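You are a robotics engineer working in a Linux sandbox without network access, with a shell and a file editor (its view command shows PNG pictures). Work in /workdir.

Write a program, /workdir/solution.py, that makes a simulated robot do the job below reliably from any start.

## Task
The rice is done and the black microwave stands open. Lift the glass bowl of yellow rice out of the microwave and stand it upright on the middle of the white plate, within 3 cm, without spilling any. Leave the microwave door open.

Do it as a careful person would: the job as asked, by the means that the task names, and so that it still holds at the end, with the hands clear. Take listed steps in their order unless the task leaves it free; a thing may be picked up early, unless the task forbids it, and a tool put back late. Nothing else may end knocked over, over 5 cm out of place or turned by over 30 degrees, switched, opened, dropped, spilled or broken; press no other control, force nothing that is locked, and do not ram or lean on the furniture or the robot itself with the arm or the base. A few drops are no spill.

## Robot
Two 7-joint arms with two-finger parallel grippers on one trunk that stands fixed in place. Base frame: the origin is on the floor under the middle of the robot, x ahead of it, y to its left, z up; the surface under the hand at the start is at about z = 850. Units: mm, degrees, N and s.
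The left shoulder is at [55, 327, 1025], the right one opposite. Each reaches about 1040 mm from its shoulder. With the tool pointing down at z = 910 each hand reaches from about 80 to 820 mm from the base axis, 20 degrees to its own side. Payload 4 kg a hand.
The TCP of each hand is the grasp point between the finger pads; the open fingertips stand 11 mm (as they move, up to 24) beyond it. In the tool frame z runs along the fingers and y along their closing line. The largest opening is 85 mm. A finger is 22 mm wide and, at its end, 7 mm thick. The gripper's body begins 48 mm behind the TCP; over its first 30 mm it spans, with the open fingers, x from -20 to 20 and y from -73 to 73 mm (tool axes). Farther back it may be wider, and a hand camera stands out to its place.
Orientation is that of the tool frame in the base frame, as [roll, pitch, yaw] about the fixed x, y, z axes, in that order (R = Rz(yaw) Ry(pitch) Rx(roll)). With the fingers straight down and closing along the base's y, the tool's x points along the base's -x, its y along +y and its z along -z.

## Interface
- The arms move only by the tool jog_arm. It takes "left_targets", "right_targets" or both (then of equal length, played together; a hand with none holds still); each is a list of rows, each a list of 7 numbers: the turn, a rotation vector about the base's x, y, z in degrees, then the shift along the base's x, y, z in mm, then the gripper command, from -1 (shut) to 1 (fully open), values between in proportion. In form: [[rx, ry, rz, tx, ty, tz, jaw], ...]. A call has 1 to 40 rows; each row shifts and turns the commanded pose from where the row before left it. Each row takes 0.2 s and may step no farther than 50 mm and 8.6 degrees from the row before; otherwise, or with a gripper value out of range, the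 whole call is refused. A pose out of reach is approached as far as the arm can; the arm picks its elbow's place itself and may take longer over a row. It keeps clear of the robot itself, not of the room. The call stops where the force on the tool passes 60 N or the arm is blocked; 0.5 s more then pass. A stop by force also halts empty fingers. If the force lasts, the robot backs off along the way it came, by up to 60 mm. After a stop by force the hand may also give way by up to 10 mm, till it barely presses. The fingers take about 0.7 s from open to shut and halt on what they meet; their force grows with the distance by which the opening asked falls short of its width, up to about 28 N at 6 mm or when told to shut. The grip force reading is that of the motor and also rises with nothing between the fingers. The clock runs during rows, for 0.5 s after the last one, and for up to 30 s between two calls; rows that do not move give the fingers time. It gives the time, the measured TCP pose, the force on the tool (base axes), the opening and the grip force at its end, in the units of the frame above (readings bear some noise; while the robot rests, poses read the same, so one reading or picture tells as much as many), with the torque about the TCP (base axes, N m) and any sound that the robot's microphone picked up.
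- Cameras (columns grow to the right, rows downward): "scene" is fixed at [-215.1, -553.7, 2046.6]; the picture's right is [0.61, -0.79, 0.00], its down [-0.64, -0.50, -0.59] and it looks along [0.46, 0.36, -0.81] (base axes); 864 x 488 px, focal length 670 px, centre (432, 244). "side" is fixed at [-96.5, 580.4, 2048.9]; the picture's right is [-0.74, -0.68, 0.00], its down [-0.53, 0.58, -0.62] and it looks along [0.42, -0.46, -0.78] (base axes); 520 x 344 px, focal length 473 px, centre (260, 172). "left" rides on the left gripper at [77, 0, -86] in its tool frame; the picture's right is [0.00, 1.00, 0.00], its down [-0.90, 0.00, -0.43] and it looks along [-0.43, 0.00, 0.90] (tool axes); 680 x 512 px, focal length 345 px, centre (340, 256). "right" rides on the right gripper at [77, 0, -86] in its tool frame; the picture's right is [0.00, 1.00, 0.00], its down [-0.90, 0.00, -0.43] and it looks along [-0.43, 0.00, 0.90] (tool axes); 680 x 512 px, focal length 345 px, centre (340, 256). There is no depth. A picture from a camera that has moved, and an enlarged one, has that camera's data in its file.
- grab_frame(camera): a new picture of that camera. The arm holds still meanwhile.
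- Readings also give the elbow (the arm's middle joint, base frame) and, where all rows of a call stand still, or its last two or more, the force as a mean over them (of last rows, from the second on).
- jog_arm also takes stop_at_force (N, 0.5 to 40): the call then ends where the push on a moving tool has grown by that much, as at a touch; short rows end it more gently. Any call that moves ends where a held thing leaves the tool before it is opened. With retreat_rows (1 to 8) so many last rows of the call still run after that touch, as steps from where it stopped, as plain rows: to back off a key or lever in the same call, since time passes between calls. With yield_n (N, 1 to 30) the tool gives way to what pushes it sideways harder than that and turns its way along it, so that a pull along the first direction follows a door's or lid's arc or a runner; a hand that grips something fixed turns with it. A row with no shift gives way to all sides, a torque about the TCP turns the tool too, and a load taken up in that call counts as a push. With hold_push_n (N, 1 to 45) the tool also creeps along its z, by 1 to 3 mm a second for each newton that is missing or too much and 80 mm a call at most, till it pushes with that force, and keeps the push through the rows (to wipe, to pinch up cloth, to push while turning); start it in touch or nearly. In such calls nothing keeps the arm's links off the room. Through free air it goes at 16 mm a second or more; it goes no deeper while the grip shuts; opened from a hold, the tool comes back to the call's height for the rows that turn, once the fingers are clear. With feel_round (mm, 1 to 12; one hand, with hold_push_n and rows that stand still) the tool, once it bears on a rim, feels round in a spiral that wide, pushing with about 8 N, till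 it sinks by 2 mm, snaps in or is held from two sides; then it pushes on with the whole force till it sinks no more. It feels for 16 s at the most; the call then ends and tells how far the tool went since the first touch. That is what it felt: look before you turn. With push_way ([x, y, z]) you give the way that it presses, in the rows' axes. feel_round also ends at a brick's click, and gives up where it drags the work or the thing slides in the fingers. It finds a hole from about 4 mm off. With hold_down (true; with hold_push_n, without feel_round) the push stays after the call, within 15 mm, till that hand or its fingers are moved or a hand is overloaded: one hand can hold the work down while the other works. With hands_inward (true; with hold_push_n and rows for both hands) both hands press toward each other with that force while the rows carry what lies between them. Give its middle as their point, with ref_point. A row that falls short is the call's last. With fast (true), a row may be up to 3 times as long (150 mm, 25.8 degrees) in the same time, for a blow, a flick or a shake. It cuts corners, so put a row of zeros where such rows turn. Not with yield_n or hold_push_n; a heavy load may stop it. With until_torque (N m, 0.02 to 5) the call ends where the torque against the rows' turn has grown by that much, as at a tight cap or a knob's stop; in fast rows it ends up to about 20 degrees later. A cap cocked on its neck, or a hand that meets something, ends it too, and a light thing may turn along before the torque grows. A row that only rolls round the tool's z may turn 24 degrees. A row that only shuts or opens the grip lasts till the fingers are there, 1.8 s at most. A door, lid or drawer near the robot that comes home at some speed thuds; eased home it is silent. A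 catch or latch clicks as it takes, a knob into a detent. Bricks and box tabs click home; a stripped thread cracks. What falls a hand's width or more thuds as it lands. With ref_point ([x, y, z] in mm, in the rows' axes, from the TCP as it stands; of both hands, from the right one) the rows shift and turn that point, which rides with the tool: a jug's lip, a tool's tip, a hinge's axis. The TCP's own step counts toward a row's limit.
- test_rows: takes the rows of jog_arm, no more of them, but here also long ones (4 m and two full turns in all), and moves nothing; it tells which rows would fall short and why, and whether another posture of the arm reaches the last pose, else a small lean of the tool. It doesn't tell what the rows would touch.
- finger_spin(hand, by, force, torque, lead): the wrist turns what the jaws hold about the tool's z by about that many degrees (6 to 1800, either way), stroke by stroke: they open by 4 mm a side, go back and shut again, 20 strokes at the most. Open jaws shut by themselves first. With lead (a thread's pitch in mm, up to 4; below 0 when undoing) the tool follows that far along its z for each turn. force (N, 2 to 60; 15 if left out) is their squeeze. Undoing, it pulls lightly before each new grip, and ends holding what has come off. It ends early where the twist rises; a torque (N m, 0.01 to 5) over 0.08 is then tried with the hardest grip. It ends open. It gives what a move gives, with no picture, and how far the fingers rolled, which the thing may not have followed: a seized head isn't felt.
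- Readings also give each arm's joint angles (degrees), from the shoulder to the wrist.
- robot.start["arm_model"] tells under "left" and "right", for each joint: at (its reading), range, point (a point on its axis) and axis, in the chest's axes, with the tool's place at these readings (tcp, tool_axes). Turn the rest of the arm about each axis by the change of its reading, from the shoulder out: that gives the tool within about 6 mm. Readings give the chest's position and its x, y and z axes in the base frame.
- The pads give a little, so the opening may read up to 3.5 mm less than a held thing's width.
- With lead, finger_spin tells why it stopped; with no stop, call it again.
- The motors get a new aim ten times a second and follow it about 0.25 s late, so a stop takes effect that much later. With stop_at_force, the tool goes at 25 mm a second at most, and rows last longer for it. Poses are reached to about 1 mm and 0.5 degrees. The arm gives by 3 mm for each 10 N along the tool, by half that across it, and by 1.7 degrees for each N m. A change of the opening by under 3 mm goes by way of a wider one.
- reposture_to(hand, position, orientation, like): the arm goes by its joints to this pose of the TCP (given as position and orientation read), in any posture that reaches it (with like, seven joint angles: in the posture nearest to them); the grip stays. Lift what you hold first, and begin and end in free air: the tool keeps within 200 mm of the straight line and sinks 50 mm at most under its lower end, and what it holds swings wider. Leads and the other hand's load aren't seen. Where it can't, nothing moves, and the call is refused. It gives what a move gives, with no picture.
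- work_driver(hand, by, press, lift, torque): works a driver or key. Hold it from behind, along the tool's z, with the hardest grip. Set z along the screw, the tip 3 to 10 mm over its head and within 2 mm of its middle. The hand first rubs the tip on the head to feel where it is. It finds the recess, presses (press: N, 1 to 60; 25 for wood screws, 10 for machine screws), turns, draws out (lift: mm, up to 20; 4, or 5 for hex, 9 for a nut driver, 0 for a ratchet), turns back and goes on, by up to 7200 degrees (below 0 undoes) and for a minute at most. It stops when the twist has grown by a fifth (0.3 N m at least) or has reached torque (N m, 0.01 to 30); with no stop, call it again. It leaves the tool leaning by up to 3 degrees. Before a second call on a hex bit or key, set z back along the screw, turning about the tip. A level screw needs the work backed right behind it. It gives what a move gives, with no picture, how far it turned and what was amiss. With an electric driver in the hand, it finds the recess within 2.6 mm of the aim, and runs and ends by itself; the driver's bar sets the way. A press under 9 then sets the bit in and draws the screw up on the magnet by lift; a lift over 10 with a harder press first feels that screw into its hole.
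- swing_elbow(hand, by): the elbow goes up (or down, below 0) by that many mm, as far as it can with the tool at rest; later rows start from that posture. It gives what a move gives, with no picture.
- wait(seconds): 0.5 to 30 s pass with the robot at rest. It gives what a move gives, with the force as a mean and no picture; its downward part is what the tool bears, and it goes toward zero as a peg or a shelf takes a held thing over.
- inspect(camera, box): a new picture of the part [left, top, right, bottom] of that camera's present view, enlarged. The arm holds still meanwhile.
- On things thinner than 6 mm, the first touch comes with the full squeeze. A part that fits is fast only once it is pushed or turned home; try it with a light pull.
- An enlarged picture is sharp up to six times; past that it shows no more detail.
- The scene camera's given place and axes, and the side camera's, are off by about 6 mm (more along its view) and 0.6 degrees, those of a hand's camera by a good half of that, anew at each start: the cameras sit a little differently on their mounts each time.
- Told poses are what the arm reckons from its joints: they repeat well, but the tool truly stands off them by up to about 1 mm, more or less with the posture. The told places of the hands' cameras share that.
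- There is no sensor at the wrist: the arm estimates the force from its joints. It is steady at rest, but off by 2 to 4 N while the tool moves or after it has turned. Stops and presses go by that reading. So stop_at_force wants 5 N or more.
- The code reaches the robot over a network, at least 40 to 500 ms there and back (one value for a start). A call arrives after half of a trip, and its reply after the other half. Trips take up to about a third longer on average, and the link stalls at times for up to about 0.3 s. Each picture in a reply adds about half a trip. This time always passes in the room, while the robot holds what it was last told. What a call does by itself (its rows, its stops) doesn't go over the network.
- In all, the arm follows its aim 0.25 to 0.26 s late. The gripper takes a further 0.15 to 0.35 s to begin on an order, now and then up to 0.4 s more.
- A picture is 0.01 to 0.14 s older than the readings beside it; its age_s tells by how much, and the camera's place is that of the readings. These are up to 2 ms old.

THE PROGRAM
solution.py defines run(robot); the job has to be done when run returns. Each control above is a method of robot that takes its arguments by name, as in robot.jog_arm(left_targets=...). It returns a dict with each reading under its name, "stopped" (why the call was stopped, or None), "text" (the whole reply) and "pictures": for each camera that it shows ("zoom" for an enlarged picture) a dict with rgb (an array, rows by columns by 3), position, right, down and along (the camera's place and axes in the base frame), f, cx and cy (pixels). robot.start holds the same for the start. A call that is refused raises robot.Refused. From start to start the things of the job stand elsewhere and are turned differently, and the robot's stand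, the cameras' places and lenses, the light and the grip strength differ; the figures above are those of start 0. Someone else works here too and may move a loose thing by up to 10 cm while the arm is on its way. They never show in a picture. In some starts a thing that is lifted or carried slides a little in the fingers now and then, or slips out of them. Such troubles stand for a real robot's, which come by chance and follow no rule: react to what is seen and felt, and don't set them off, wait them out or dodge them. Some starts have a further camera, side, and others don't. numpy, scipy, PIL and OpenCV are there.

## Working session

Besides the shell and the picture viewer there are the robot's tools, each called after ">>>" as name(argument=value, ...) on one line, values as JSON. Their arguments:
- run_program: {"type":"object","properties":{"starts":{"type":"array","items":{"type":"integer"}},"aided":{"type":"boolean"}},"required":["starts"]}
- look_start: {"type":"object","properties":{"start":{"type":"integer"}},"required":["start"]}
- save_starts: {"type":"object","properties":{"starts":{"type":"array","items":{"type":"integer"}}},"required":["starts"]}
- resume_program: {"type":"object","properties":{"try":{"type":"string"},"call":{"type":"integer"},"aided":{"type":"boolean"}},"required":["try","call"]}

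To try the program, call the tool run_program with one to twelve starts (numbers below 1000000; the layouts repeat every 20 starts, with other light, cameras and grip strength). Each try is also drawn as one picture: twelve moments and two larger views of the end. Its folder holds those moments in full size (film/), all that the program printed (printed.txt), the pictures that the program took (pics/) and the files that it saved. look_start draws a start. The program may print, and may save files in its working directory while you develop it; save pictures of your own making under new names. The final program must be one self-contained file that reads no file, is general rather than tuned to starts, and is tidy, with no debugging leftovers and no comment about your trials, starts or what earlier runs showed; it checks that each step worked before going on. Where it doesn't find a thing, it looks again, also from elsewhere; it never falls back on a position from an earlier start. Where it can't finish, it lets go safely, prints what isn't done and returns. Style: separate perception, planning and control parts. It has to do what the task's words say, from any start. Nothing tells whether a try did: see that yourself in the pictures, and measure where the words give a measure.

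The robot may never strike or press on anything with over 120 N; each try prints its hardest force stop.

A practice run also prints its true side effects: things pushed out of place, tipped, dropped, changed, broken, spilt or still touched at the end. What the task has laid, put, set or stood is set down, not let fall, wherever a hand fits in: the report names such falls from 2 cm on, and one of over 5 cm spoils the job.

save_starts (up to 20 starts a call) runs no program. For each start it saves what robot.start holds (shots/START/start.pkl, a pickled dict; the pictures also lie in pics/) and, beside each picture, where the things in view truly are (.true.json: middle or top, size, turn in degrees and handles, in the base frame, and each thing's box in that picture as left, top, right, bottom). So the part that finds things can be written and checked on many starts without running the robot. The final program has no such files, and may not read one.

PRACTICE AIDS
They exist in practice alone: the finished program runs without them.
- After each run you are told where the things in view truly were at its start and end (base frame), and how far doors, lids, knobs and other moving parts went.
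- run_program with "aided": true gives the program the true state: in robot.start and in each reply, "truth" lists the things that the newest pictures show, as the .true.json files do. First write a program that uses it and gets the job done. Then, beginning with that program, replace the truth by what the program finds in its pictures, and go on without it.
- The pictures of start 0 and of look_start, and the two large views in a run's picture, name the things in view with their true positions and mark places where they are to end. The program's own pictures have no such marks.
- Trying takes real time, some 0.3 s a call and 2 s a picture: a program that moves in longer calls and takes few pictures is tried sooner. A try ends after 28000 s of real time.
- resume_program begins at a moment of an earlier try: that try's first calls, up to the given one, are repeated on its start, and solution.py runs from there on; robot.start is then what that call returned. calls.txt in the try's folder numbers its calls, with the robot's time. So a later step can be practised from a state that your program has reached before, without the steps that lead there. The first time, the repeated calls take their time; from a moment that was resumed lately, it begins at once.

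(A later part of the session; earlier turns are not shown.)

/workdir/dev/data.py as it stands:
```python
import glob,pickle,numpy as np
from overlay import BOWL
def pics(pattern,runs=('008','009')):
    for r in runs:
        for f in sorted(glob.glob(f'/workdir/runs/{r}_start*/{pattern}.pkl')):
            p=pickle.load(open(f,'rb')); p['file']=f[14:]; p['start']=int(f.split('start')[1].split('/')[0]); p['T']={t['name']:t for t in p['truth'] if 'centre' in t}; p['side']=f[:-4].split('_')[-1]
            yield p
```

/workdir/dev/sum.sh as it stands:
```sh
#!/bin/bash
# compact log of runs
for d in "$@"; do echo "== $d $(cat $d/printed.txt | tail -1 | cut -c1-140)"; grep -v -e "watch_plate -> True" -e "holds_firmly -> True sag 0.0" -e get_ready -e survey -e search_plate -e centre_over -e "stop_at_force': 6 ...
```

>>> run_program(starts=[0,2,3,4,7,10,12,13], aided=true)

```text
start 0: the program ran to its end; ended at 40 s after 26 calls; force stops 0; side effects: none; picture: runs/020_start0/film.png
truly, at the start (base frame, mm): glass rice bowl middle [689.0, 293.0, 937.0], turned -90.0 degrees; side plate top [322.0, -385.0, 856.0], turned 87.0 degrees; mug middle [501.0, -487.0, 899.0], turned -90.0 degrees; microwave door middle [313.0, 518.0, 997.0], turned to 95.0 degrees (shut 0.0, open 100.0); counter mat middle [676.0, -344.0, 851.0], its own corners [[475.0, -43.0, 851.0], [477.0, -639.0, 851.0], [879.0, -642.0, 851.0], [877.0, -46.0, 851.0]], 100% lying open; side plate middle [322.0, -385.0, 860.0], turned 87.0 degrees; microwave low power button middle [495.0, 59.0, 1043.0], slid to -0.0 (shut 0.0, open 1.0); glass turntable middle [689.0, 293.0, 910.0], turned -90.0 degrees; turntable carrier middle [689.0, 293.0, 899.0], turned to -0.0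 degrees (shut 0.0, open 90.0); microwave medium power button middle [495.0, 31.0, 1043.0], slid to -0.0 (shut 0.0, open 1.0); microwave high power button middle [495.0, 3.0, 1043.0], slid to -0.0 (shut 0.0, open 1.0); microwave middle [681.0, 244.0, 990.0], turned -90.0 degrees
truly, at the end (base frame, mm): glass rice bowl middle [689.0, 293.0, 937.0], turned -90.0 degrees; side plate top [322.0, -385.0, 856.0], turned 87.0 degrees; microwave low power button middle [495.0, 59.0, 1043.0], slid to -0.0 (shut 0.0, open 1.0); microwave 1 min button middle [495.0, 52.0, 994.0], slid to -0.0 (shut 0.0, open 1.0); microwave medium power button middle [495.0, 31.0, 1043.0], slid to -0.0 (shut 0.0, open 1.0); microwave stop button middle [495.0, 52.0, 961.0], slid to -0.0 (shut 0.0, open 1.0); microwave high power button middle [495.0, 3.0, 1043.0], slid to -0.0 (shut 0.0, open 1.0); microwave 10 s button middle [495.0, 10.0, 994.0], slid to -0.0 (shut 0.0, open 1.0); microwave start button middle [495.0, 10.0, 961.0], slid to -0.0 (shut 0.0, open 1.0); mug middle [501.0, -487.0, 899.0], turned -90.0 degrees; side plate middle [322.0, -385.0, 860.0], turned 87.0 degrees; microwave middle [681.0, 244.0, 990.0], turned -90.0 degrees; glass turntable middle [689.0, 293.0, 910.0], turned -90.0 degrees; turntable carrier middle [689.0, 293.0, 899.0], turned to -0.0 degrees (shut 0.0, open 90.0); microwave door middle [313.0, 518.0, 997.0], turned to 95.0 degrees (shut 0.0, open 100.0); counter mat middle [676.0, -344.0, 851.0], its own corners [[475.0, -43.0, 851.0], [477.0, -639.0, 851.0], [879.0, -642.0, 851.0], [877.0, -46.0, 851.0]], 100% lying open
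truly, parts that move: microwave door turns from 0 (shut) to 100 (open) degrees: 95 at the start, 95 to 95 on the way, 95 at the end; microwave low power button slides from 0 (shut) to 1 (open) mm: -0 at the start, -0 to -0 on the way, -0 at the end; turntable carrier turns from 0 (shut) to 90 (open) degrees: -0 at the start, -0 to -0 on the way, -0 at the end; microwave medium power button slides from 0 (shut) to 1 (open) mm: -0 at the start, -0 to -0 on the way, -0 at the end; microwave high power button slides from 0 (shut) to 1 (open) mm: -0 at the start, -0 to -0 on the way, -0 at the end; microwave 1 min button slides from 0 (shut) to 1 (open) mm: -0 at the start, -0 to -0 on the way, -0 at the end; microwave stop button slides from 0 (shut) to 1 (open) mm: -0 at the start, -0 to -0 on the way, -0 at the end; microwave 10 s button slides from 0 (shut) to 1 (open) mm: -0 at the start, -0 to -0 on the way, -0 at the end
bowl to [ 41. -47.] plate fake [-69.  56.] reveal 3
fake used [ 69. -56.]
Not done: the bowl does not stand on the middle of the plate (the hand has no room to take the bowl).

start 2: the program ran to its end; ended at 147 s after 97 calls; force stops 0; side effects: none; picture: runs/020_start2/film.png
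truly, at the start (base frame, mm): glass rice bowl middle [739.0, 243.0, 937.0], turned -90.0 degrees; side plate top [370.0, -350.0, 856.0], turned 92.0 degrees; side plate middle [370.0, -350.0, 860.0], turned 92.0 degrees; microwave door middle [363.0, 468.0, 997.0], turned to 95.0 degrees (shut 0.0, open 100.0); mug middle [551.0, -537.0, 899.0], turned -90.0 degrees; glass turntable middle [739.0, 243.0, 910.0], turned -90.0 degrees; counter mat middle [726.0, -394.0, 851.0], its own corners [[525.0, -93.0, 851.0], [527.0, -689.0, 851.0], [929.0, -692.0, 851.0], [927.0, -96.0, 851.0]], 100% lying open; turntable carrier middle [739.0, 243.0, 899.0], turned to -0.0 degrees (shut 0.0, open 90.0); microwave middle [731.0, 194.0, 990.0], turned -90.0 degrees; microwave medium power button middle [545.0, -19.0, 1043.0], slid to -0.0 (shut 0.0, open 1.0); microwave low power button middle [545.0, 9.0, 1043.0], slid to -0.0 (shut 0.0, open 1.0); microwave 1 min button middle [545.0, 2.0, 994.0], slid to -0.0 (shut 0.0, open 1.0)
truly, at the end (base frame, mm): glass rice bowl middle [369.0, -351.0, 884.0], turned -135.0 degrees; side plate top [370.0, -350.0, 856.0], turned 92.0 degrees; side plate middle [370.0, -350.0, 860.0], turned 92.0 degrees; mug middle [551.0, -537.0, 899.0], turned -90.0 degrees; microwave high power button middle [545.0, -47.0, 1043.0], slid to -0.0 (shut 0.0, open 1.0); microwave 10 s button middle [545.0, -39.0, 994.0], slid to -0.0 (shut 0.0, open 1.0); microwave start button middle [545.0, -39.0, 961.0], slid to -0.0 (shut 0.0, open 1.0); microwave medium power button middle [545.0, -19.0, 1043.0], slid to -0.0 (shut 0.0, open 1.0); microwave 1 min button middle [545.0, 3.0, 994.0], slid to -0.0 (shut 0.0, open 1.0); microwave stop button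 middle [545.0, 3.0, 961.0], slid to -0.0 (shut 0.0, open 1.0); microwave low power button middle [545.0, 9.0, 1043.0], slid to -0.0 (shut 0.0, open 1.0); counter mat middle [726.0, -394.0, 851.0], its own corners [[525.0, -93.0, 851.0], [527.0, -689.0, 851.0], [929.0, -692.0, 851.0], [927.0, -96.0, 851.0]], 100% lying open
truly, parts that move: microwave door turns from 0 (shut) to 100 (open) degrees: 95 at the start, 95 to 95 on the way, 95 at the end; turntable carrier turns from 0 (shut) to 90 (open) degrees: -0 at the start, -0 to 2.4 on the way, 2.1 at the end; microwave medium power button slides from 0 (shut) to 1 (open) mm: -0 at the start, -0 to -0 on the way, -0 at the end; microwave low power button slides from 0 (shut) to 1 (open) mm: -0 at the start, -0 to -0 on the way, -0 at the end; microwave 1 min button slides from 0 (shut) to 1 (open) mm: -0 at the start, -0 to -0 on the way, -0 at the end; microwave stop button slides from 0 (shut) to 1 (open) mm: -0 at the start, -0 to -0 on the way, -0 at the end; microwave high power button slides from 0 (shut) to 1 (open) mm: -0 at the start, -0 to -0 on the way, -0 at the end; microwave 10 s button slides from 0 (shut) to 1 (open) mm: -0 at the start, -0 to -0 on the way, -0 at the end
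bowl to [-20. -69.] plate fake [-37.  52.] reveal 4
fake used [ 37. -52.]
Done: the bowl stands on the plate, 5 mm from its middle.

start 3: the program ran to its end; ended at 162 s after 93 calls; force stops 0; side effects: none; picture: runs/020_start3/film.png
truly, at the start (base frame, mm): glass rice bowl middle [889.0, 193.0, 937.0], turned -90.0 degrees; side plate top [522.0, -315.0, 856.0], turned 24.0 degrees; microwave door middle [513.0, 418.0, 997.0], turned to 95.0 degrees (shut 0.0, open 100.0); microwave low power button middle [695.0, -41.0, 1043.0], slid to -0.0 (shut 0.0, open 1.0); microwave medium power button middle [695.0, -69.0, 1043.0], slid to -0.0 (shut 0.0, open 1.0); microwave 1 min button middle [695.0, -48.0, 994.0], slid to -0.0 (shut 0.0, open 1.0); microwave high power button middle [695.0, -97.0, 1043.0], slid to -0.0 (shut 0.0, open 1.0); microwave stop button middle [695.0, -48.0, 961.0], slid to -0.0 (shut 0.0, open 1.0); side plate middle [522.0, -315.0, 860.0], turned 24.0 degrees; microwave 10 s button middle [695.0, -90.0, 994.0], slid to -0.0 (shut 0.0, open 1.0); microwave start button middle [695.0, -90.0, 961.0], slid to -0.0 (shut 0.0, open 1.0)
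truly, at the end (base frame, mm): glass rice bowl middle [521.0, -316.0, 884.0], turned -122.0 degrees; side plate top [522.0, -315.0, 856.0], turned 24.0 degrees; side plate middle [522.0, -315.0, 860.0], turned 24.0 degrees; microwave 10 s button middle [695.0, -90.0, 994.0], slid to -0.0 (shut 0.0, open 1.0); microwave high power button middle [695.0, -97.0, 1043.0], slid to -0.0 (shut 0.0, open 1.0); microwave start button middle [695.0, -90.0, 961.0], slid to -0.0 (shut 0.0, open 1.0); microwave medium power button middle [695.0, -69.0, 1043.0], slid to -0.0 (shut 0.0, open 1.0); microwave 1 min button middle [695.0, -48.0, 994.0], slid to -0.0 (shut 0.0, open 1.0); microwave stop button middle [695.0, -48.0, 961.0], slid to -0.0 (shut 0.0, open 1.0); microwave low power button middle [695.0, -41.0, 1043.0], slid to -0.0 (shut 0.0, open 1.0); mug middle [701.0, -587.0, 899.0], turned -90.0 degrees; torn sachet corner middle [438.0, -135.0, 639.0], turned -86.0 degrees
truly, parts that move: microwave door turns from 0 (shut) to 100 (open) degrees: 95 at the start, 95 to 95 on the way, 95 at the end; microwave low power button slides from 0 (shut) to 1 (open) mm: -0 at the start, -0 to -0 on the way, -0 at the end; microwave medium power button slides from 0 (shut) to 1 (open) mm: -0 at the start, -0 to -0 on the way, -0 at the end; microwave 1 min button slides from 0 (shut) to 1 (open) mm: -0 at the start, -0 to -0 on the way, -0 at the end; microwave high power button slides from 0 (shut) to 1 (open) mm: -0 at the start, -0 to -0 on the way, -0 at the end; microwave stop button slides from 0 (shut) to 1 (open) mm: -0 at the start, -0 to -0 on the way, -0 at the end; microwave 10 s button slides from 0 (shut) to 1 (open) mm: -0 at the start, -0 to -0 on the way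, -0 at the end; microwave start button slides from 0 (shut) to 1 (open) mm: -0 at the start, -0 to -0 on the way, -0 at the end
bowl to [  1. -65.] plate fake [ 1. 91.] reveal 3
fake used [ 1. 91.]
Done: the bowl stands on the plate, 1 mm from its middle.

start 4: the program ran to its end; ended at 159 s after 102 calls; force stops 0; side effects: none; picture: runs/020_start4/film.png
truly, at the start (base frame, mm): glass rice bowl middle [739.0, 343.0, 937.0], turned -90.0 degrees; side plate top [375.0, -341.0, 856.0], turned 2.0 degrees; microwave door middle [363.0, 568.0, 997.0], turned to 95.0 degrees (shut 0.0, open 100.0); microwave high power button middle [545.0, 53.0, 1043.0], slid to -0.0 (shut 0.0, open 1.0); side plate middle [375.0, -341.0, 860.0], turned 2.0 degrees; microwave 10 s button middle [545.0, 60.0, 994.0], slid to -0.0 (shut 0.0, open 1.0); microwave medium power button middle [545.0, 81.0, 1043.0], slid to -0.0 (shut 0.0, open 1.0); microwave start button middle [545.0, 60.0, 961.0], slid to -0.0 (shut 0.0, open 1.0); microwave low power button middle [545.0, 109.0, 1043.0], slid to -0.0 (shut 0.0, open 1.0); microwave 1 min button middle [545.0, 102.0, 994.0], slid to -0.0 (shut 0.0, open 1.0); microwave stop button middle [545.0, 102.0, 961.0], slid to -0.0 (shut 0.0, open 1.0); mug middle [551.0, -437.0, 899.0], turned -90.0 degrees
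truly, at the end (base frame, mm): glass rice bowl middle [374.0, -342.0, 884.0], turned -108.0 degrees; side plate top [375.0, -341.0, 856.0], turned 2.0 degrees; side plate middle [375.0, -341.0, 860.0], turned 2.0 degrees; mug middle [551.0, -437.0, 899.0], turned -90.0 degrees; microwave high power button middle [545.0, 53.0, 1043.0], slid to -0.0 (shut 0.0, open 1.0); microwave 10 s button middle [545.0, 60.0, 994.0], slid to -0.0 (shut 0.0, open 1.0); microwave start button middle [545.0, 60.0, 961.0], slid to -0.0 (shut 0.0, open 1.0); microwave medium power button middle [545.0, 81.0, 1043.0], slid to -0.0 (shut 0.0, open 1.0); microwave 1 min button middle [545.0, 102.0, 994.0], slid to -0.0 (shut 0.0, open 1.0); microwave stop button middle [545.0, 102.0, 961.0], slid to -0.0 (shut 0.0, open 1.0); microwave low power button middle [545.0, 109.0, 1043.0], slid to -0.0 (shut 0.0, open 1.0); counter mat middle [725.0, -295.0, 851.0], its own corners [[525.0, 6.0, 851.0], [527.0, -589.0, 851.0], [929.0, -592.0, 851.0], [927.0, 4.0, 851.0]], 100% lying open; torn sachet corner middle [288.0, 15.0, 639.0], turned -86.0 degrees
truly, parts that move: microwave door turns from 0 (shut) to 100 (open) degrees: 95 at the start, 95 to 95 on the way, 95 at the end; microwave high power button slides from 0 (shut) to 1 (open) mm: -0 at the start, -0 to -0 on the way, -0 at the end; microwave 10 s button slides from 0 (shut) to 1 (open) mm: -0 at the start, -0 to -0 on the way, -0 at the end; microwave medium power button slides from 0 (shut) to 1 (open) mm: -0 at the start, -0 to -0 on the way, -0 at the end; microwave start button slides from 0 (shut) to 1 (open) mm: -0 at the start, -0 to -0 on the way, -0 at the end; microwave low power button slides from 0 (shut) to 1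 (open) mm: -0 at the start, -0 to -0 on the way, -0 at the end; microwave 1 min button slides from 0 (shut) to 1 (open) mm: -0 at the start, -0 to -0 on the way, -0 at the end; microwave stop button slides from 0 (shut) to 1 (open) mm: -0 at the start, -0 to -0 on the way, -0 at the end
bowl to [-2. 63.] plate fake [ 51. -63.] reveal 2
fake used [ 51. -63.]
Done: the bowl stands on the plate, 1 mm from its middle.

start 7: the program ran to its end; ended at 193 s after 101 calls; force stops 0; side effects: none; picture: runs/020_start7/film.png
truly, at the start (base frame, mm): side plate top [467.0, -177.0, 857.0], turned 179.0 degrees; microwave door middle [313.0, 468.0, 997.0], turned to 95.0 degrees (shut 0.0, open 100.0); side plate middle [467.0, -177.0, 861.0], turned 179.0 degrees; mug middle [500.0, -537.0, 899.0], turned -90.0 degrees; counter mat middle [676.0, -395.0, 851.0], its own corners [[475.0, -94.0, 851.0], [477.0, -689.0, 851.0], [879.0, -692.0, 851.0], [877.0, -96.0, 851.0]], 100% lying open; microwave high power button middle [495.0, -47.0, 1043.0], slid to -0.0 (shut 0.0, open 1.0); microwave 10 s button middle [495.0, -40.0, 994.0], slid to -0.0 (shut 0.0, open 1.0); microwave start button middle [495.0, -40.0, 961.0], slid to -0.0 (shut 0.0, open 1.0); microwave medium power button middle [495.0, -19.0, 1043.0], slid to -0.0 (shut 0.0, open 1.0); glass turntable middle [689.0, 243.0, 910.0], turned -90.0 degrees; microwave 1 min button middle [495.0, 2.0, 994.0], slid to -0.0 (shut 0.0, open 1.0); microwave stop button middle [495.0, 2.0, 961.0], slid to -0.0 (shut 0.0, open 1.0); turntable carrier middle [689.0, 243.0, 899.0], turned to -0.0 degrees (shut 0.0, open 90.0); microwave low power button middle [495.0, 9.0, 1043.0], slid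 to -0.0 (shut 0.0, open 1.0); microwave middle [681.0, 194.0, 990.0], turned -90.0 degrees
truly, at the end (base frame, mm): glass rice bowl middle [468.0, -178.0, 885.0], turned -128.0 degrees; side plate top [467.0, -177.0, 857.0], turned 179.0 degrees; microwave 10 s button middle [495.0, -39.0, 994.0], slid to -0.0 (shut 0.0, open 1.0); microwave start button middle [495.0, -39.0, 961.0], slid to -0.0 (shut 0.0, open 1.0); microwave high power button middle [495.0, -46.0, 1043.0], slid to -0.0 (shut 0.0, open 1.0); microwave medium power button middle [495.0, -18.0, 1043.0], slid to -0.0 (shut 0.0, open 1.0); microwave 1 min button middle [495.0, 3.0, 994.0], slid to -0.0 (shut 0.0, open 1.0); microwave stop button middle [495.0, 3.0, 961.0], slid to -0.0 (shut 0.0, open 1.0); microwave low power button middle [495.0, 10.0, 1043.0], slid to -0.0 (shut 0.0, open 1.0); side plate middle [467.0, -177.0, 861.0], turned 179.0 degrees; mug middle [500.0, -537.0, 899.0], turned -90.0 degrees; counter mat middle [676.0, -395.0, 851.0], its own corners [[475.0, -94.0, 851.0], [477.0, -689.0, 851.0], [879.0, -692.0, 851.0], [877.0, -96.0, 851.0]], 100% lying open; torn sachet corner middle [238.0, -85.0, 639.0], turned -86.0 degrees; microwave middle [681.0, 195.0, 990.0], turned -90.0 degrees
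truly, parts that move: microwave door turns from 0 (shut) to 100 (open) degrees: 95 at the start, 95 to 95 on the way, 95 at the end; microwave high power button slides from 0 (shut) to 1 (open) mm: -0 at the start, -0 to -0 on the way, -0 at the end; microwave 10 s button slides from 0 (shut) to 1 (open) mm: -0 at the start, -0 to -0 on the way, -0 at the end; microwave start button slides from 0 (shut) to 1 (open) mm: -0 at the start, -0 to -0 on the way, -0 at the end; microwave medium power button slides from 0 (shut) to 1 (open) mm: -0 at the start, -0 to -0 on the way, -0 at the end; microwave 1 min button slides from 0 (shut) to 1 (open) mm: -0 at the start, -0 to -0 on the way, -0 at the end; microwave stop button slides from 0 (shut) to 1 (open) mm: -0 at the start, -0 to -0 on the way, -0 at the end; turntable carrier turns from 0 (shut) to 90 (open) degrees: -0 at the start, -1.1 to -0 on the way, -0.9 at the end
bowl to [-12.  68.] plate fake [49. 47.] reveal 2
fake used [-49. -47.]
Done: the bowl stands on the plate, 1 mm from its middle.

start 10: the program ran to its end; ended at 53 s after 25 calls; force stops 0; side effects: none; picture: runs/020_start10/film.png
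truly, at the start (base frame, mm): glass rice bowl middle [789.0, 293.0, 937.0], turned -90.0 degrees; side plate top [543.0, -299.0, 857.0], turned -79.0 degrees; microwave door middle [413.0, 518.0, 997.0], turned to 95.0 degrees (shut 0.0, open 100.0); microwave high power button middle [595.0, 3.0, 1043.0], slid to -0.0 (shut 0.0, open 1.0); microwave medium power button middle [595.0, 31.0, 1043.0], slid to -0.0 (shut 0.0, open 1.0); microwave 10 s button middle [595.0, 10.0, 994.0], slid to -0.0 (shut 0.0, open 1.0); microwave start button middle [595.0, 10.0, 961.0], slid to -0.0 (shut 0.0, open 1.0); microwave 1 min button middle [595.0, 52.0, 994.0], slid to -0.0 (shut 0.0, open 1.0); microwave stop button middle [595.0, 52.0, 961.0], slid to -0.0 (shut 0.0, open 1.0); side plate middle [543.0, -299.0, 861.0], turned -79.0 degrees
truly, at the end (base frame, mm): glass rice bowl middle [789.0, 293.0, 937.0], turned -90.0 degrees; side plate top [543.0, -299.0, 857.0], turned -79.0 degrees; mug middle [600.0, -488.0, 899.0], turned -90.0 degrees; microwave low power button middle [595.0, 59.0, 1043.0], slid to -0.0 (shut 0.0, open 1.0); microwave 1 min button middle [595.0, 52.0, 994.0], slid to -0.0 (shut 0.0, open 1.0); microwave medium power button middle [595.0, 31.0, 1043.0], slid to -0.0 (shut 0.0, open 1.0); microwave stop button middle [595.0, 52.0, 961.0], slid to -0.0 (shut 0.0, open 1.0); microwave high power button middle [595.0, 3.0, 1043.0], slid to -0.0 (shut 0.0, open 1.0); microwave 10 s button middle [595.0, 10.0, 994.0], slid to -0.0 (shut 0.0, open 1.0); side plate middle [543.0, -299.0, 861.0], turned -79.0 degrees; microwave start button middle [595.0, 10.0, 961.0], slid to -0.0 (shut 0.0, open 1.0); microwave door middle [413.0, 518.0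, 997.0], turned to 95.0 degrees (shut 0.0, open 100.0); counter mat middle [775.0, -345.0, 851.0], its own corners [[575.0, -44.0, 851.0], [577.0, -639.0, 851.0], [979.0, -642.0, 851.0], [977.0, -46.0, 851.0]], 100% lying open; microwave middle [781.0, 244.0, 990.0], turned -90.0 degrees; glass turntable middle [789.0, 293.0, 910.0], turned -90.0 degrees; turntable carrier middle [789.0, 293.0, 899.0], turned to -0.0 degrees (shut 0.0, open 90.0)
truly, parts that move: microwave door turns from 0 (shut) to 100 (open) degrees: 95 at the start, 95 to 95 on the way, 95 at the end; microwave high power button slides from 0 (shut) to 1 (open) mm: -0 at the start, -0 to -0 on the way, -0 at the end; microwave medium power button slides from 0 (shut) to 1 (open) mm: -0 at the start, -0 to -0 on the way, -0 at the end; microwave 10 s button slides from 0 (shut) to 1 (open) mm: -0 at the start, -0 to -0 on the way, -0 at the end; microwave start button slides from 0 (shut) to 1 (open) mm: -0 at the start, -0 to -0 on the way, -0 at the end; microwave 1 min button slides from 0 (shut) to 1 (open) mm: -0 at the start, -0 to -0 on the way, -0 at the end; microwave stop button slides from 0 (shut) to 1 (open) mm: -0 at the start, -0 to -0 on the way, -0 at the end; microwave low power button slides from 0 (shut) to 1 (open) mm: -0 at the start, -0 to -0 on the way, -0 at the end
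bowl to [61. 17.] plate fake [-19. -80.] reveal 3
fake used [-19. -80.]
Not done: the bowl does not stand on the middle of the plate (the hand has no room to take the bowl).

start 12: the program ran to its end; ended at 182 s after 97 calls; force stops 0; side effects: none; picture: runs/020_start12/film.png
truly, at the start (base frame, mm): glass rice bowl middle [689.0, 193.0, 937.0], turned -90.0 degrees; side plate top [410.0, -298.0, 856.0], turned 54.0 degrees; side plate middle [410.0, -298.0, 860.0], turned 54.0 degrees; microwave door middle [313.0, 418.0, 997.0], turned to 95.0 degrees (shut 0.0, open 100.0); microwave 10 s button middle [495.0, -90.0, 994.0], slid to -0.0 (shut 0.0, open 1.0); microwave high power button middle [495.0, -97.0, 1043.0], slid to -0.0 (shut 0.0, open 1.0); counter mat middle [676.0, -444.0, 851.0], its own corners [[475.0, -143.0, 851.0], [477.0, -739.0, 851.0], [879.0, -742.0, 851.0], [877.0, -146.0, 851.0]], 100% lying open; microwave start button middle [495.0, -90.0, 961.0], slid to -0.0 (shut 0.0, open 1.0); mug middle [501.0, -587.0, 899.0], turned -90.0 degrees; microwave medium power button middle [495.0, -69.0, 1043.0], slid to -0.0 (shut 0.0, open 1.0); microwave 1 min button middle [495.0, -48.0, 994.0], slid to -0.0 (shut 0.0, open 1.0); microwave stop button middle [495.0, -48.0, 961.0], slid to -0.0 (shut 0.0, open 1.0); microwave low power button middle [495.0, -41.0, 1043.0], slid to -0.0 (shut 0.0, open 1.0); glass turntable middle [689.0, 193.0, 910.0], turned -90.0 degrees; turntable carrier middle [689.0, 193.0, 899.0], turned to -0.0 degrees (shut 0.0, open 90.0); microwave middle [681.0, 144.0, 990.0], turned -90.0 degrees
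truly, at the end (base frame, mm): glass rice bowl middle [410.0, -300.0, 884.0], turned -143.0 degrees; side plate top [410.0, -298.0, 856.0], turned 54.0 degrees; side plate middle [410.0, -298.0, 860.0], turned 54.0 degrees; microwave 10 s button middle [495.0, -89.0, 994.0], slid to -0.0 (shut 0.0, open 1.0); microwave start button middle [495.0, -89.0, 961.0], slid to -0.0 (shut 0.0, open 1.0); microwave high power button middle [495.0, -96.0, 1043.0], slid to -0.0 (shut 0.0, open 1.0); microwave medium power button middle [495.0, -68.0, 1043.0], slid to -0.0 (shut 0.0, open 1.0); microwave 1 min button middle [495.0, -47.0, 994.0], slid to -0.0 (shut 0.0, open 1.0); microwave stop button middle [495.0, -47.0, 961.0], slid to -0.0 (shut 0.0, open 1.0); microwave low power button middle [495.0, -40.0, 1043.0], slid to -0.0 (shut 0.0, open 1.0); mug middle [501.0, -587.0, 899.0], turned -90.0 degrees; counter mat middle [676.0, -444.0, 851.0], its own corners [[475.0, -143.0, 851.0], [477.0, -739.0, 851.0], [879.0, -742.0, 851.0], [877.0, -146.0, 851.0]], 100% lying open
truly, parts that move: microwave door turns from 0 (shut) to 100 (open) degrees: 95 at the start, 95 to 95 on the way, 95 at the end; microwave 10 s button slides from 0 (shut) to 1 (open) mm: -0 at the start, -0 to -0 on the way, -0 at the end; microwave high power button slides from 0 (shut) to 1 (open) mm: -0 at the start, -0 to -0 on the way, -0 at the end; microwave start button slides from 0 (shut) to 1 (open) mm: -0 at the start, -0 to -0 on the way, -0 at the end; microwave medium power button slides from 0 (shut) to 1 (open) mm: -0 at the start, -0 to -0 on the way, -0 at the end; microwave 1 min button slides from 0 (shut) to 1 (open) mm: -0 at the start, -0 to -0 on the way, -0 at the end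; microwave stop button slides from 0 (shut) to 1 (open) mm: -0 at the start, -0 to -0 on the way, -0 at the end; microwave low power button slides from 0 (shut) to 1 (open) mm: -0 at the start, -0 to -0 on the way, -0 at the end
bowl to [  8. -70.] plate fake [-27.  70.] reveal 2
fake used [-27.  70.]
Done: the bowl stands on the plate, 1 mm from its middle.

start 13: the program ran to its end; ended at 225 s after 127 calls; force stops 0; side effects: none; picture: runs/020_start13/film.png
truly, at the start (base frame, mm): glass rice bowl middle [889.0, 193.0, 937.0], turned -90.0 degrees; side plate top [668.0, -304.0, 857.0], turned 115.0 degrees; microwave door middle [513.0, 418.0, 997.0], turned to 95.0 degrees (shut 0.0, open 100.0); microwave high power button middle [695.0, -97.0, 1043.0], slid to -0.0 (shut 0.0, open 1.0); microwave medium power button middle [695.0, -69.0, 1043.0], slid to -0.0 (shut 0.0, open 1.0); microwave 10 s button middle [695.0, -90.0, 994.0], slid to -0.0 (shut 0.0, open 1.0); microwave low power button middle [695.0, -41.0, 1043.0], slid to -0.0 (shut 0.0, open 1.0); microwave 1 min button middle [695.0, -48.0, 994.0], slid to -0.0 (shut 0.0, open 1.0); microwave start button middle [695.0, -90.0, 961.0], slid to -0.0 (shut 0.0, open 1.0); microwave stop button middle [695.0, -48.0, 961.0], slid to -0.0 (shut 0.0, open 1.0); side plate middle [668.0, -304.0, 861.0], turned 115.0 degrees
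truly, at the end (base frame, mm): glass rice bowl middle [669.0, -306.0, 885.0], turned -102.0 degrees; side plate top [668.0, -304.0, 857.0], turned 115.0 degrees; side plate middle [668.0, -304.0, 861.0], turned 115.0 degrees; microwave 10 s button middle [695.0, -89.0, 994.0], slid to -0.0 (shut 0.0, open 1.0); microwave high power button middle [695.0, -96.0, 1043.0], slid to -0.0 (shut 0.0, open 1.0); microwave start button middle [695.0, -89.0, 961.0], slid to -0.0 (shut 0.0, open 1.0); microwave medium power button middle [695.0, -68.0, 1043.0], slid to -0.0 (shut 0.0, open 1.0); microwave 1 min button middle [695.0, -47.0, 994.0], slid to -0.0 (shut 0.0, open 1.0); microwave stop button middle [695.0, -47.0, 961.0], slid to -0.0 (shut 0.0, open 1.0); microwave low power button middle [695.0, -40.0, 1043.0], slid to -0.0 (shut 0.0, open 1.0); mug middle [698.0, -588.0, 899.0], turned -90.0 degrees; counter mat middle [876.0, -444.0, 851.0], its own corners [[675.0, -143.0, 851.0], [677.0, -739.0, 851.0], [1079.0, -742.0, 851.0], [1077.0, -146.0, 851.0]], 100% lying open
truly, parts that move: microwave door turns from 0 (shut) to 100 (open) degrees: 95 at the start, 95 to 95 on the way, 95 at the end; microwave high power button slides from 0 (shut) to 1 (open) mm: -0 at the start, -0 to -0 on the way, -0 at the end; microwave medium power button slides from 0 (shut) to 1 (open) mm: -0 at the start, -0 to -0 on the way, -0 at the end; microwave 10 s button slides from 0 (shut) to 1 (open) mm: -0 at the start, -0 to -0 on the way, -0 at the end; microwave low power button slides from 0 (shut) to 1 (open) mm: -0 at the start, -0 to -0 on the way, -0 at the end; microwave 1 min button slides from 0 (shut) to 1 (open) mm: -0 at the start, -0 to -0 on the way, -0 at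 the end; microwave start button slides from 0 (shut) to 1 (open) mm: -0 at the start, -0 to -0 on the way, -0 at the end; microwave stop button slides from 0 (shut) to 1 (open) mm: -0 at the start, -0 to -0 on the way, -0 at the end
bowl to [-38. -57.] plate fake [ 21. -65.] reveal 2
fake used [ 21. -65.]
Done: the bowl stands on the plate, 2 mm from its middle.
```

```bash
cd /workdir; cp dev/final_018.py solution.py; dev/sum.sh runs/020_start*
```

```text
== runs/020_start0 Not done: the bowl does not stand on the middle of the plate (the hand has no room to take the bowl).
39.6 #5 b[701.3, 295.2, 908];

== runs/020_start10 Not done: the bowl does not stand on the middle of the plate (the hand has no room to take the bowl).
52.3 #5 b[803.8, 297.5, 908];

== runs/020_start12 Done: the bowl stands on the plate, 1 mm from its middle.
49.2 #5 b[693.1, 191.4, 908];52.9 #6 b[689.7, 191.7, 908];56.3 #7 b[688.0, 191.6, 908];61.3 #8 b[687.8, 191.2, 908];69.8 #8 pick_up -> True foot [687.8, 191.2, 908] h20 dip28.5 side1 sw0 gap 6.9;86.1 #10 let_go -> [694.3, 120.7, 908];88.5 #11 b[700.0, 122.1, 908];88.5 #11 pick_up -> False;88.5 #12 b[698.9, 122.5, 908];92.4 #13 b[698.9, 121.8, 908];95.9 #14 b[699.2, 122.4, 908];101.0 #15 b[700.5, 122.8, 908];109.5 #15 pick_up -> True foot [700.5, 122.8, 908] h24 dip26 side1 sw0 gap 6.9;124.8 #17 let_go -> [609.0, 173.8, 908];124.8 #18 b[616.4, 175.5, 908];128.0 #19 b[617.1, 176.0, 908];130.7 #20 b[615.2, 175.2, 908];135.6 #21 b[616.0, 175.9, 908];144.2 #21 pick_up -> True foot [616.0, 175.9, 908] h34 dip41 side1 sw0 gap 8.0;145.3 #22 hf True sag 0.3 gap 7.6/8.0;155.9 #26 watch_plate -> False [410.0, -298.7, 856];159.1 #27 hf True sag 0.3 gap 7.6/8.0;165.5 #29 hf True sag 0.1 gap 7.6/8.0;180.5 #31 let_go -> [404.9, -300.4, 856];180.5 #33 b[410.3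, -299.5, 856];

== runs/020_start13 Done: the bowl stands on the plate, 2 mm from its middle.
45.3 #5 b[880.1, 189.2, 908];50.2 #6 b[872.2, 188.6, 908];53.0 #7 b[883.4, 190.8, 908];58.3 #8 b[912.5, 196.3, 908];61.8 #8 pick_up -> False;61.8 #9 b[877.0, 189.7, 908];64.2 #10 b[875.7, 191.0, 908];67.0 #11 b[884.9, 191.6, 908];72.1 #12 b[910.0, 193.6, 908];75.0 #12 pick_up -> False;75.0 #13 b[874.0, 191.1, 908];77.5 #14 b[872.3, 191.1, 908];80.2 #15 b[883.0, 191.2, 908];85.5 #16 b[910.3, 193.7, 908];88.3 #16 pick_up -> False;88.3 #17 b[875.9, 191.1, 908];90.7 #18 b[878.0, 190.8, 908];93.4 #19 b[883.4, 191.5, 908];98.4 #20 b[910.5, 193.7, 908];101.2 #20 pick_up -> False;101.2 #21 b[877.5, 190.6, 908];103.7 #22 b[871.2, 190.3, 908];107.0 #23 b[881.8, 191.4, 908];112.3 #24 b[888.3, 191.7, 908];120.0 #24 pick_up -> True foot [888.3, 191.7, 908] h5 dip28.5 side1 sw0 gap 6.5;134.7 #26 let_go -> [849.3, 132.2, 908];136.9 #27 b[844.4, 130.5, 908];136.9 #27 pick_up -> False;136.9 #28 b[845.7, 131.2, 908];140.3 #29 b[844.2, 131.5, 908];142.7 #30 b[845.5, 132.5, 908];148.0 #31 b[851.8, 132.4, 908];156.1 #31 pick_up -> True foot [851.8, 132.4, 908] h-5 dip28.5 side1 sw30 gap 6.8;170.5 #33 let_go -> [809.7, 172.3, 908];170.5 #34 b[803.7, 171.2, 908];173.7 #35 b[803.2, 169.4, 908];175.8 #36 b[805.0, 169.4, 908];180.7 #37 b[811.1, 171.0, 908];188.9 #37 pick_up -> True foot [811.1, 171.0, 908] h15 dip41 side1 sw0 gap 7.5;199.3 #42 watch_plate -> False [670.7, -304.7, 856];224.3 #49 let_go -> [663.1, -308.5, 856];224.3 #51 b[670.6, -306.1, 856];

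== runs/020_start2 Done: the bowl stands on the plate, 5 mm from its middle.
45.5 #5 b[749.1, 245.6, 908];48.4 #6 b[743.1, 244.2, 908];51.0 #7 b[739.7, 242.7, 908];55.1 #8 b[740.2, 242.5, 908];61.6 #8 pick_up -> True foot [740.2, 242.5, 908] h30 dip26 side1 sw0 gap 6.5;74.2 #10 let_go -> [719.3, 175.2, 908];76.2 #11 b[722.4, 175.8, 908];76.2 #11 pick_up -> False;76.2 #12 b[720.0, 175.4, 908];78.4 #13 b[723.6, 175.8, 908];80.6 #14 b[720.3, 175.3, 908];84.8 #15 b[720.8, 175.0, 908];91.5 #15 pick_up -> True foot [720.8, 175.0, 908] h5 dip28.5 side1 sw30 gap 6.0;103.4 #17 let_go -> [658.8, 226.5, 908];103.4 #18 b[662.9, 227.0, 908];105.2 #19 b[665.0, 228.2, 908];107.0 #20 b[663.8, 227.5, 908];111.1 #21 b[661.2, 225.9, 908];118.7 #21 pick_up -> True foot [661.2, 225.9, 908] h30 dip41 side1 sw0 gap 8.0;131.0 #28 watch_plate -> False [370.7, -352.1, 856];146.6 #31 let_go -> [363.7, -350.7, 856];146.6 #33 b[372.4, -347.4, 856];

== runs/020_start3 Done: the bowl stands on the plate, 1 mm from its middle.
42.4 #5 b[903.8, 192.5, 908];46.6 #6 b[885.3, 192.9, 908];49.3 #7 b[890.4, 192.8, 908];54.1 #8 b[890.4, 193.0, 908];61.5 #8 pick_up -> True foot [890.4, 193.0, 908] h4 dip26 side1 sw0 gap 6.8;76.1 #10 let_go -> [889.5, 125.2, 908];78.3 #11 b[894.1, 126.3, 908];78.3 #11 pick_up -> False;78.3 #12 b[894.6, 125.6, 908];81.5 #13 b[893.6, 124.6, 908];84.7 #14 b[895.0, 126.5, 908];89.4 #15 b[894.9, 126.3, 908];97.0 #15 pick_up -> True foot [894.9, 126.3, 908] h24 dip26 side1 sw0 gap 6.8;100.6 #17 hf True sag 0.1 gap 6.4/6.8;110.7 #17 let_go -> [811.1, 173.4, 908];110.7 #18 b[818.5, 176.1, 908];113.0 #19 b[816.0, 175.6, 908];115.0 #20 b[816.6, 175.9, 908];119.8 #21 b[814.8, 175.5, 908];127.7 #21 pick_up -> True foot [814.8, 175.5, 908] h19 dip36 side1 sw0 gap 7.7;135.1 #24 hf True sag 0.2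 gap 7.3/7.7;140.2 #27 watch_plate -> False [518.8, -316.2, 856];143.0 #28 hf True sag 0.1 gap 7.3/7.7;147.6 #30 hf True sag 0.9 gap 7.3/7.7;161.0 #32 let_go -> [517.1, -317.0, 856];161.0 #34 b[519.1, -316.5, 856];

== runs/020_start4 Done: the bowl stands on the plate, 1 mm from its middle.
44.2 #5 b[763.0, 354.3, 908];47.9 #6 b[750.0, 346.3, 908];50.7 #7 b[745.7, 344.2, 908];54.8 #8 b[741.8, 343.6, 908];61.7 #8 pick_up -> True foot [741.8, 343.6, 908] h20 dip26 side1 sw30 gap 6.8;75.6 #10 let_go -> [735.5, 404.2, 908];77.4 #11 b[749.0, 410.3, 908];77.4 #11 pick_up -> False;77.4 #12 b[745.8, 408.2, 908];80.5 #13 b[751.1, 411.5, 908];83.3 #14 b[741.7, 406.7, 908];87.2 #15 b[739.7, 405.5, 908];94.2 #15 pick_up -> True foot [739.7, 405.5, 908] h25 dip28.5 side1 sw30 gap 6.8;107.6 #17 let_go -> [658.7, 323.4, 908];107.6 #18 b[668.1, 330.0, 908];110.2 #19 b[664.8, 328.3, 908];112.1 #20 b[662.5, 327.0, 908];117.0 #21 b[664.3, 327.8, 908];124.2 #21 pick_up -> True foot [664.3, 327.8, 908] h25 dip36 side1 sw30 gap 7.5;132.6 #26 watch_plate -> False [375.6, -343.9, 856];146.8 #33 hf True sag 0.2 gap 7.5/7.5;158.7 #35 let_go -> [373.2, -342.1, 856];158.7 #37 b[375.5, -343.0, 856];

== runs/020_start7 Done: the bowl stands on the plate, 1 mm from its middle.
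66.0 #5 b[696.5, 243.3, 908];69.8 #6 b[686.1, 239.1, 908];73.4 #7 b[688.5, 240.9, 908];78.4 #8 b[689.9, 241.8, 908];86.3 #8 pick_up -> True foot [689.9, 241.8, 908] h34 dip26 side1 sw0 gap 6.8;102.2 #10 let_go -> [676.3, 309.1, 908];104.2 #11 b[678.6, 307.3, 908];104.2 #11 pick_up -> False;104.2 #12 b[679.7, 307.7, 908];107.6 #13 b[681.0, 307.9, 908];111.0 #14 b[679.9, 308.9, 908];116.1 #15 b[678.9, 309.0, 908];124.5 #15 pick_up -> True foot [678.9, 309.0, 908] h30 dip28.5 side1 sw15 gap 6.5;140.0 #17 let_go -> [609.8, 223.7, 908];140.0 #18 b[612.7, 224.2, 908];142.6 #19 b[612.3, 224.5, 908];145.2 #20 b[612.1, 225.0, 908];150.2 #21 b[611.8, 224.6, 908];158.7 #21 pick_up -> True foot [611.8, 224.6, 908] h30 dip41 side1 sw0 gap 7.6;160.0 #22 hf True sag 0.3 gap 7.3/7.6;169.3 #26 watch_plate -> False [470.5, -175.6, 856];191.8 #31 let_go -> [463.5, -179.8, 856];191.8 #33 b[470.7, -175.8, 856];
```

```bash
cd /workdir; cat dev/t13.py; OMP_NUM_THREADS=1 python3 dev/t13.py runs/020_start13/{06,07,08,12,16,24,31,37}_pic_left.pkl; cat dev/t20.py
```

```text
import sys,pickle,numpy as np,cv2
sys.path.insert(0,'.'); sys.path.insert(0,'dev')
src=''.join(open(f'dev/src/{n}.py').read() for n in 'a_head b_see c_plan c_plan2'.split())
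src=src.replace("self.area = len(rows)","self.area = len(rows); self.patch=patch")
exec(src)
ims=[]
for f in sys.argv[1:]:
    d=pickle.load(open(f,'rb')); cam=f.split('_')[-1][:-4]
    p=Picture(d,d['reading'][cam+'_finger_gap'],d['shift'] if d['shift'] is not None else np.zeros(3))
    im=p.rgb.copy(); rs=rice_patches(p)
    for r,c in zip(rs,[(0,255,0),(255,0,0),(0,0,255),(255,0,255),(0,255,255),(255,255,255)]):
        cs,_=cv2.findContours(r.patch,cv2.RETR_LIST,cv2.CHAIN_APPROX_NONE); cv2.drawContours(im,cs,-1,c,1)
    print(f,[(r.area,np.round(r.foot(850)[0]).tolist(),round(r.foot(850)[1],1)) for r in rs])
    ys,xs=np.nonzero(rs[0].patch) if rs else ([256],[340]); cy,cx=int(np.mean(ys)),int(np.mean(xs))
    im=np.pad(im,((130,130),(130,130),(0,0)))[cy:cy+260,cx:cx+260][::-1,::-1]
    ims.append(cv2.resize(np.ascontiguousarray(im),None,fx=2,fy=2,interpolation=cv2.INTER_CUBIC))
while len(ims)%3: ims.append(np.zeros_like(ims[0]))
cv2.imwrite('/tmp/m.png',np.vstack([np.hstack(ims[i:i+3]) for i in range(0,len(ims),3)])[...,::-1])
runs/020_start13/06_pic_left.pkl [(998, [2090.0, 269.0, 850.0], 7.0)]
runs/020_start13/07_pic_left.pkl [(1796, [1822.0, 216.0, 850.0], 8.8)]
runs/020_start13/08_pic_left.pkl [(4573, [963.0, 196.0, 850.0], 12.4)]
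runs/020_start13/12_pic_left.pkl [(4731, [955.0, 189.0, 850.0], 12.7)]
runs/020_start13/16_pic_left.pkl [(4556, [957.0, 189.0, 850.0], 12.7)]
runs/020_start13/24_pic_left.pkl [(5073, [928.0, 187.0, 850.0], 14.1)]
runs/020_start13/31_pic_left.pkl [(5237, [887.0, 121.0, 850.0], 14.2)]
runs/020_start13/37_pic_left.pkl [(5740, [863.0, 175.0, 850.0], 13.9)]
import sys,pickle,glob,numpy as np,cv2,time
sys.path.insert(0,'dev')
exec(''.join(open(f'dev/src/{n}.py').read() for n in 'a_head b_see c_plan c_plan2'.split()))
from data import pics
import os
if not os.path.exists('/tmp/cases.pkl'):
    C=[]; shift={}
    for d in pics('*_ready_*'):
        if d['side']!='scene': shift[d['start'],d['side']]=find_camera_shift(d)
    keep=lambda d:{k:d[k] for k in('position','right','down','along','f','cx','cy','rgb')}
    for pat in ('*_look_left','*_app0_left','*_app1_left','*_entry_left','*_lift_left','*_carry_left','*_over_right','*_away_left','*_away_right'):
        for d in list(pics(pat))[::3 if 'carry' in pat else 1]:
            if 'glass rice bowl' not in d['T']: continue
            t=np.array(d['T']['glass rice bowl']['centre'])-28.5*UP
            C.append((pat,d['file'],keep(d),d['reading'][d['side']+'_finger_gap'],shift[d['start'],d['side']],t))
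    for run,rng,t in (('010_start15',range(12,27),(575,167)),('010_start1',range(12,21),(457.5,190)),('011_start15',range(19,47),(512,-208))):
        for n in rng:
            for g in glob.glob(f'runs/{run}/{n}_pic_left.pkl'):
                d=pickle.load(open(g,'rb')); C.append((run,g,keep(d),d['reading']['left_finger_gap'],d['shift'],np.r_[t,850.]))
    pickle.dump(C,open('/tmp/cases.pkl','wb'))
C=pickle.load(open('/tmp/cases.pkl','rb'))
def ev(rim=False):
    G={}
    for pat,f,d,gap,sh,t in C:
        p=Picture(d,gap,sh); w=unit(at_height(t-p.position,0)); l=np.cross(UP,w)
        rs=[r for r in rice_patches(p) if np.linalg.norm(r.way-unit(t+11*UP-p.position))<0.2]
        if not rs: G.setdefault(pat,[]).append((np.nan,)*3); continue
        g,m=rs[0].foot(t[2])
        if rim and rs[0].way[2]<-0.34:
            g2=find_rim(p,g); g=g if g2 is None else g2
        G.setdefault(pat,[]).append(((g-t)@w,(g-t)@l,m))
    for k,E in G.items():
        E=np.array(E); print(f'{k:14s}',len(E),'miss',np.isnan(E[:,0]).sum(),'mean',np.nanmean(E,0).round(1),'sd',np.nanstd(E,0).round(1)[:2],'max',np.nanmax(np.abs(E),0).round(1))
if __name__=='__main__':
    for a in sys.argv[1:]:
        ROUNDS,BAND,PART,GRAIN,rim=eval(a); print(a); t0=time.time(); ev(rim); print('s/pic',round((time.time()-t0)/len(C),2))
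```

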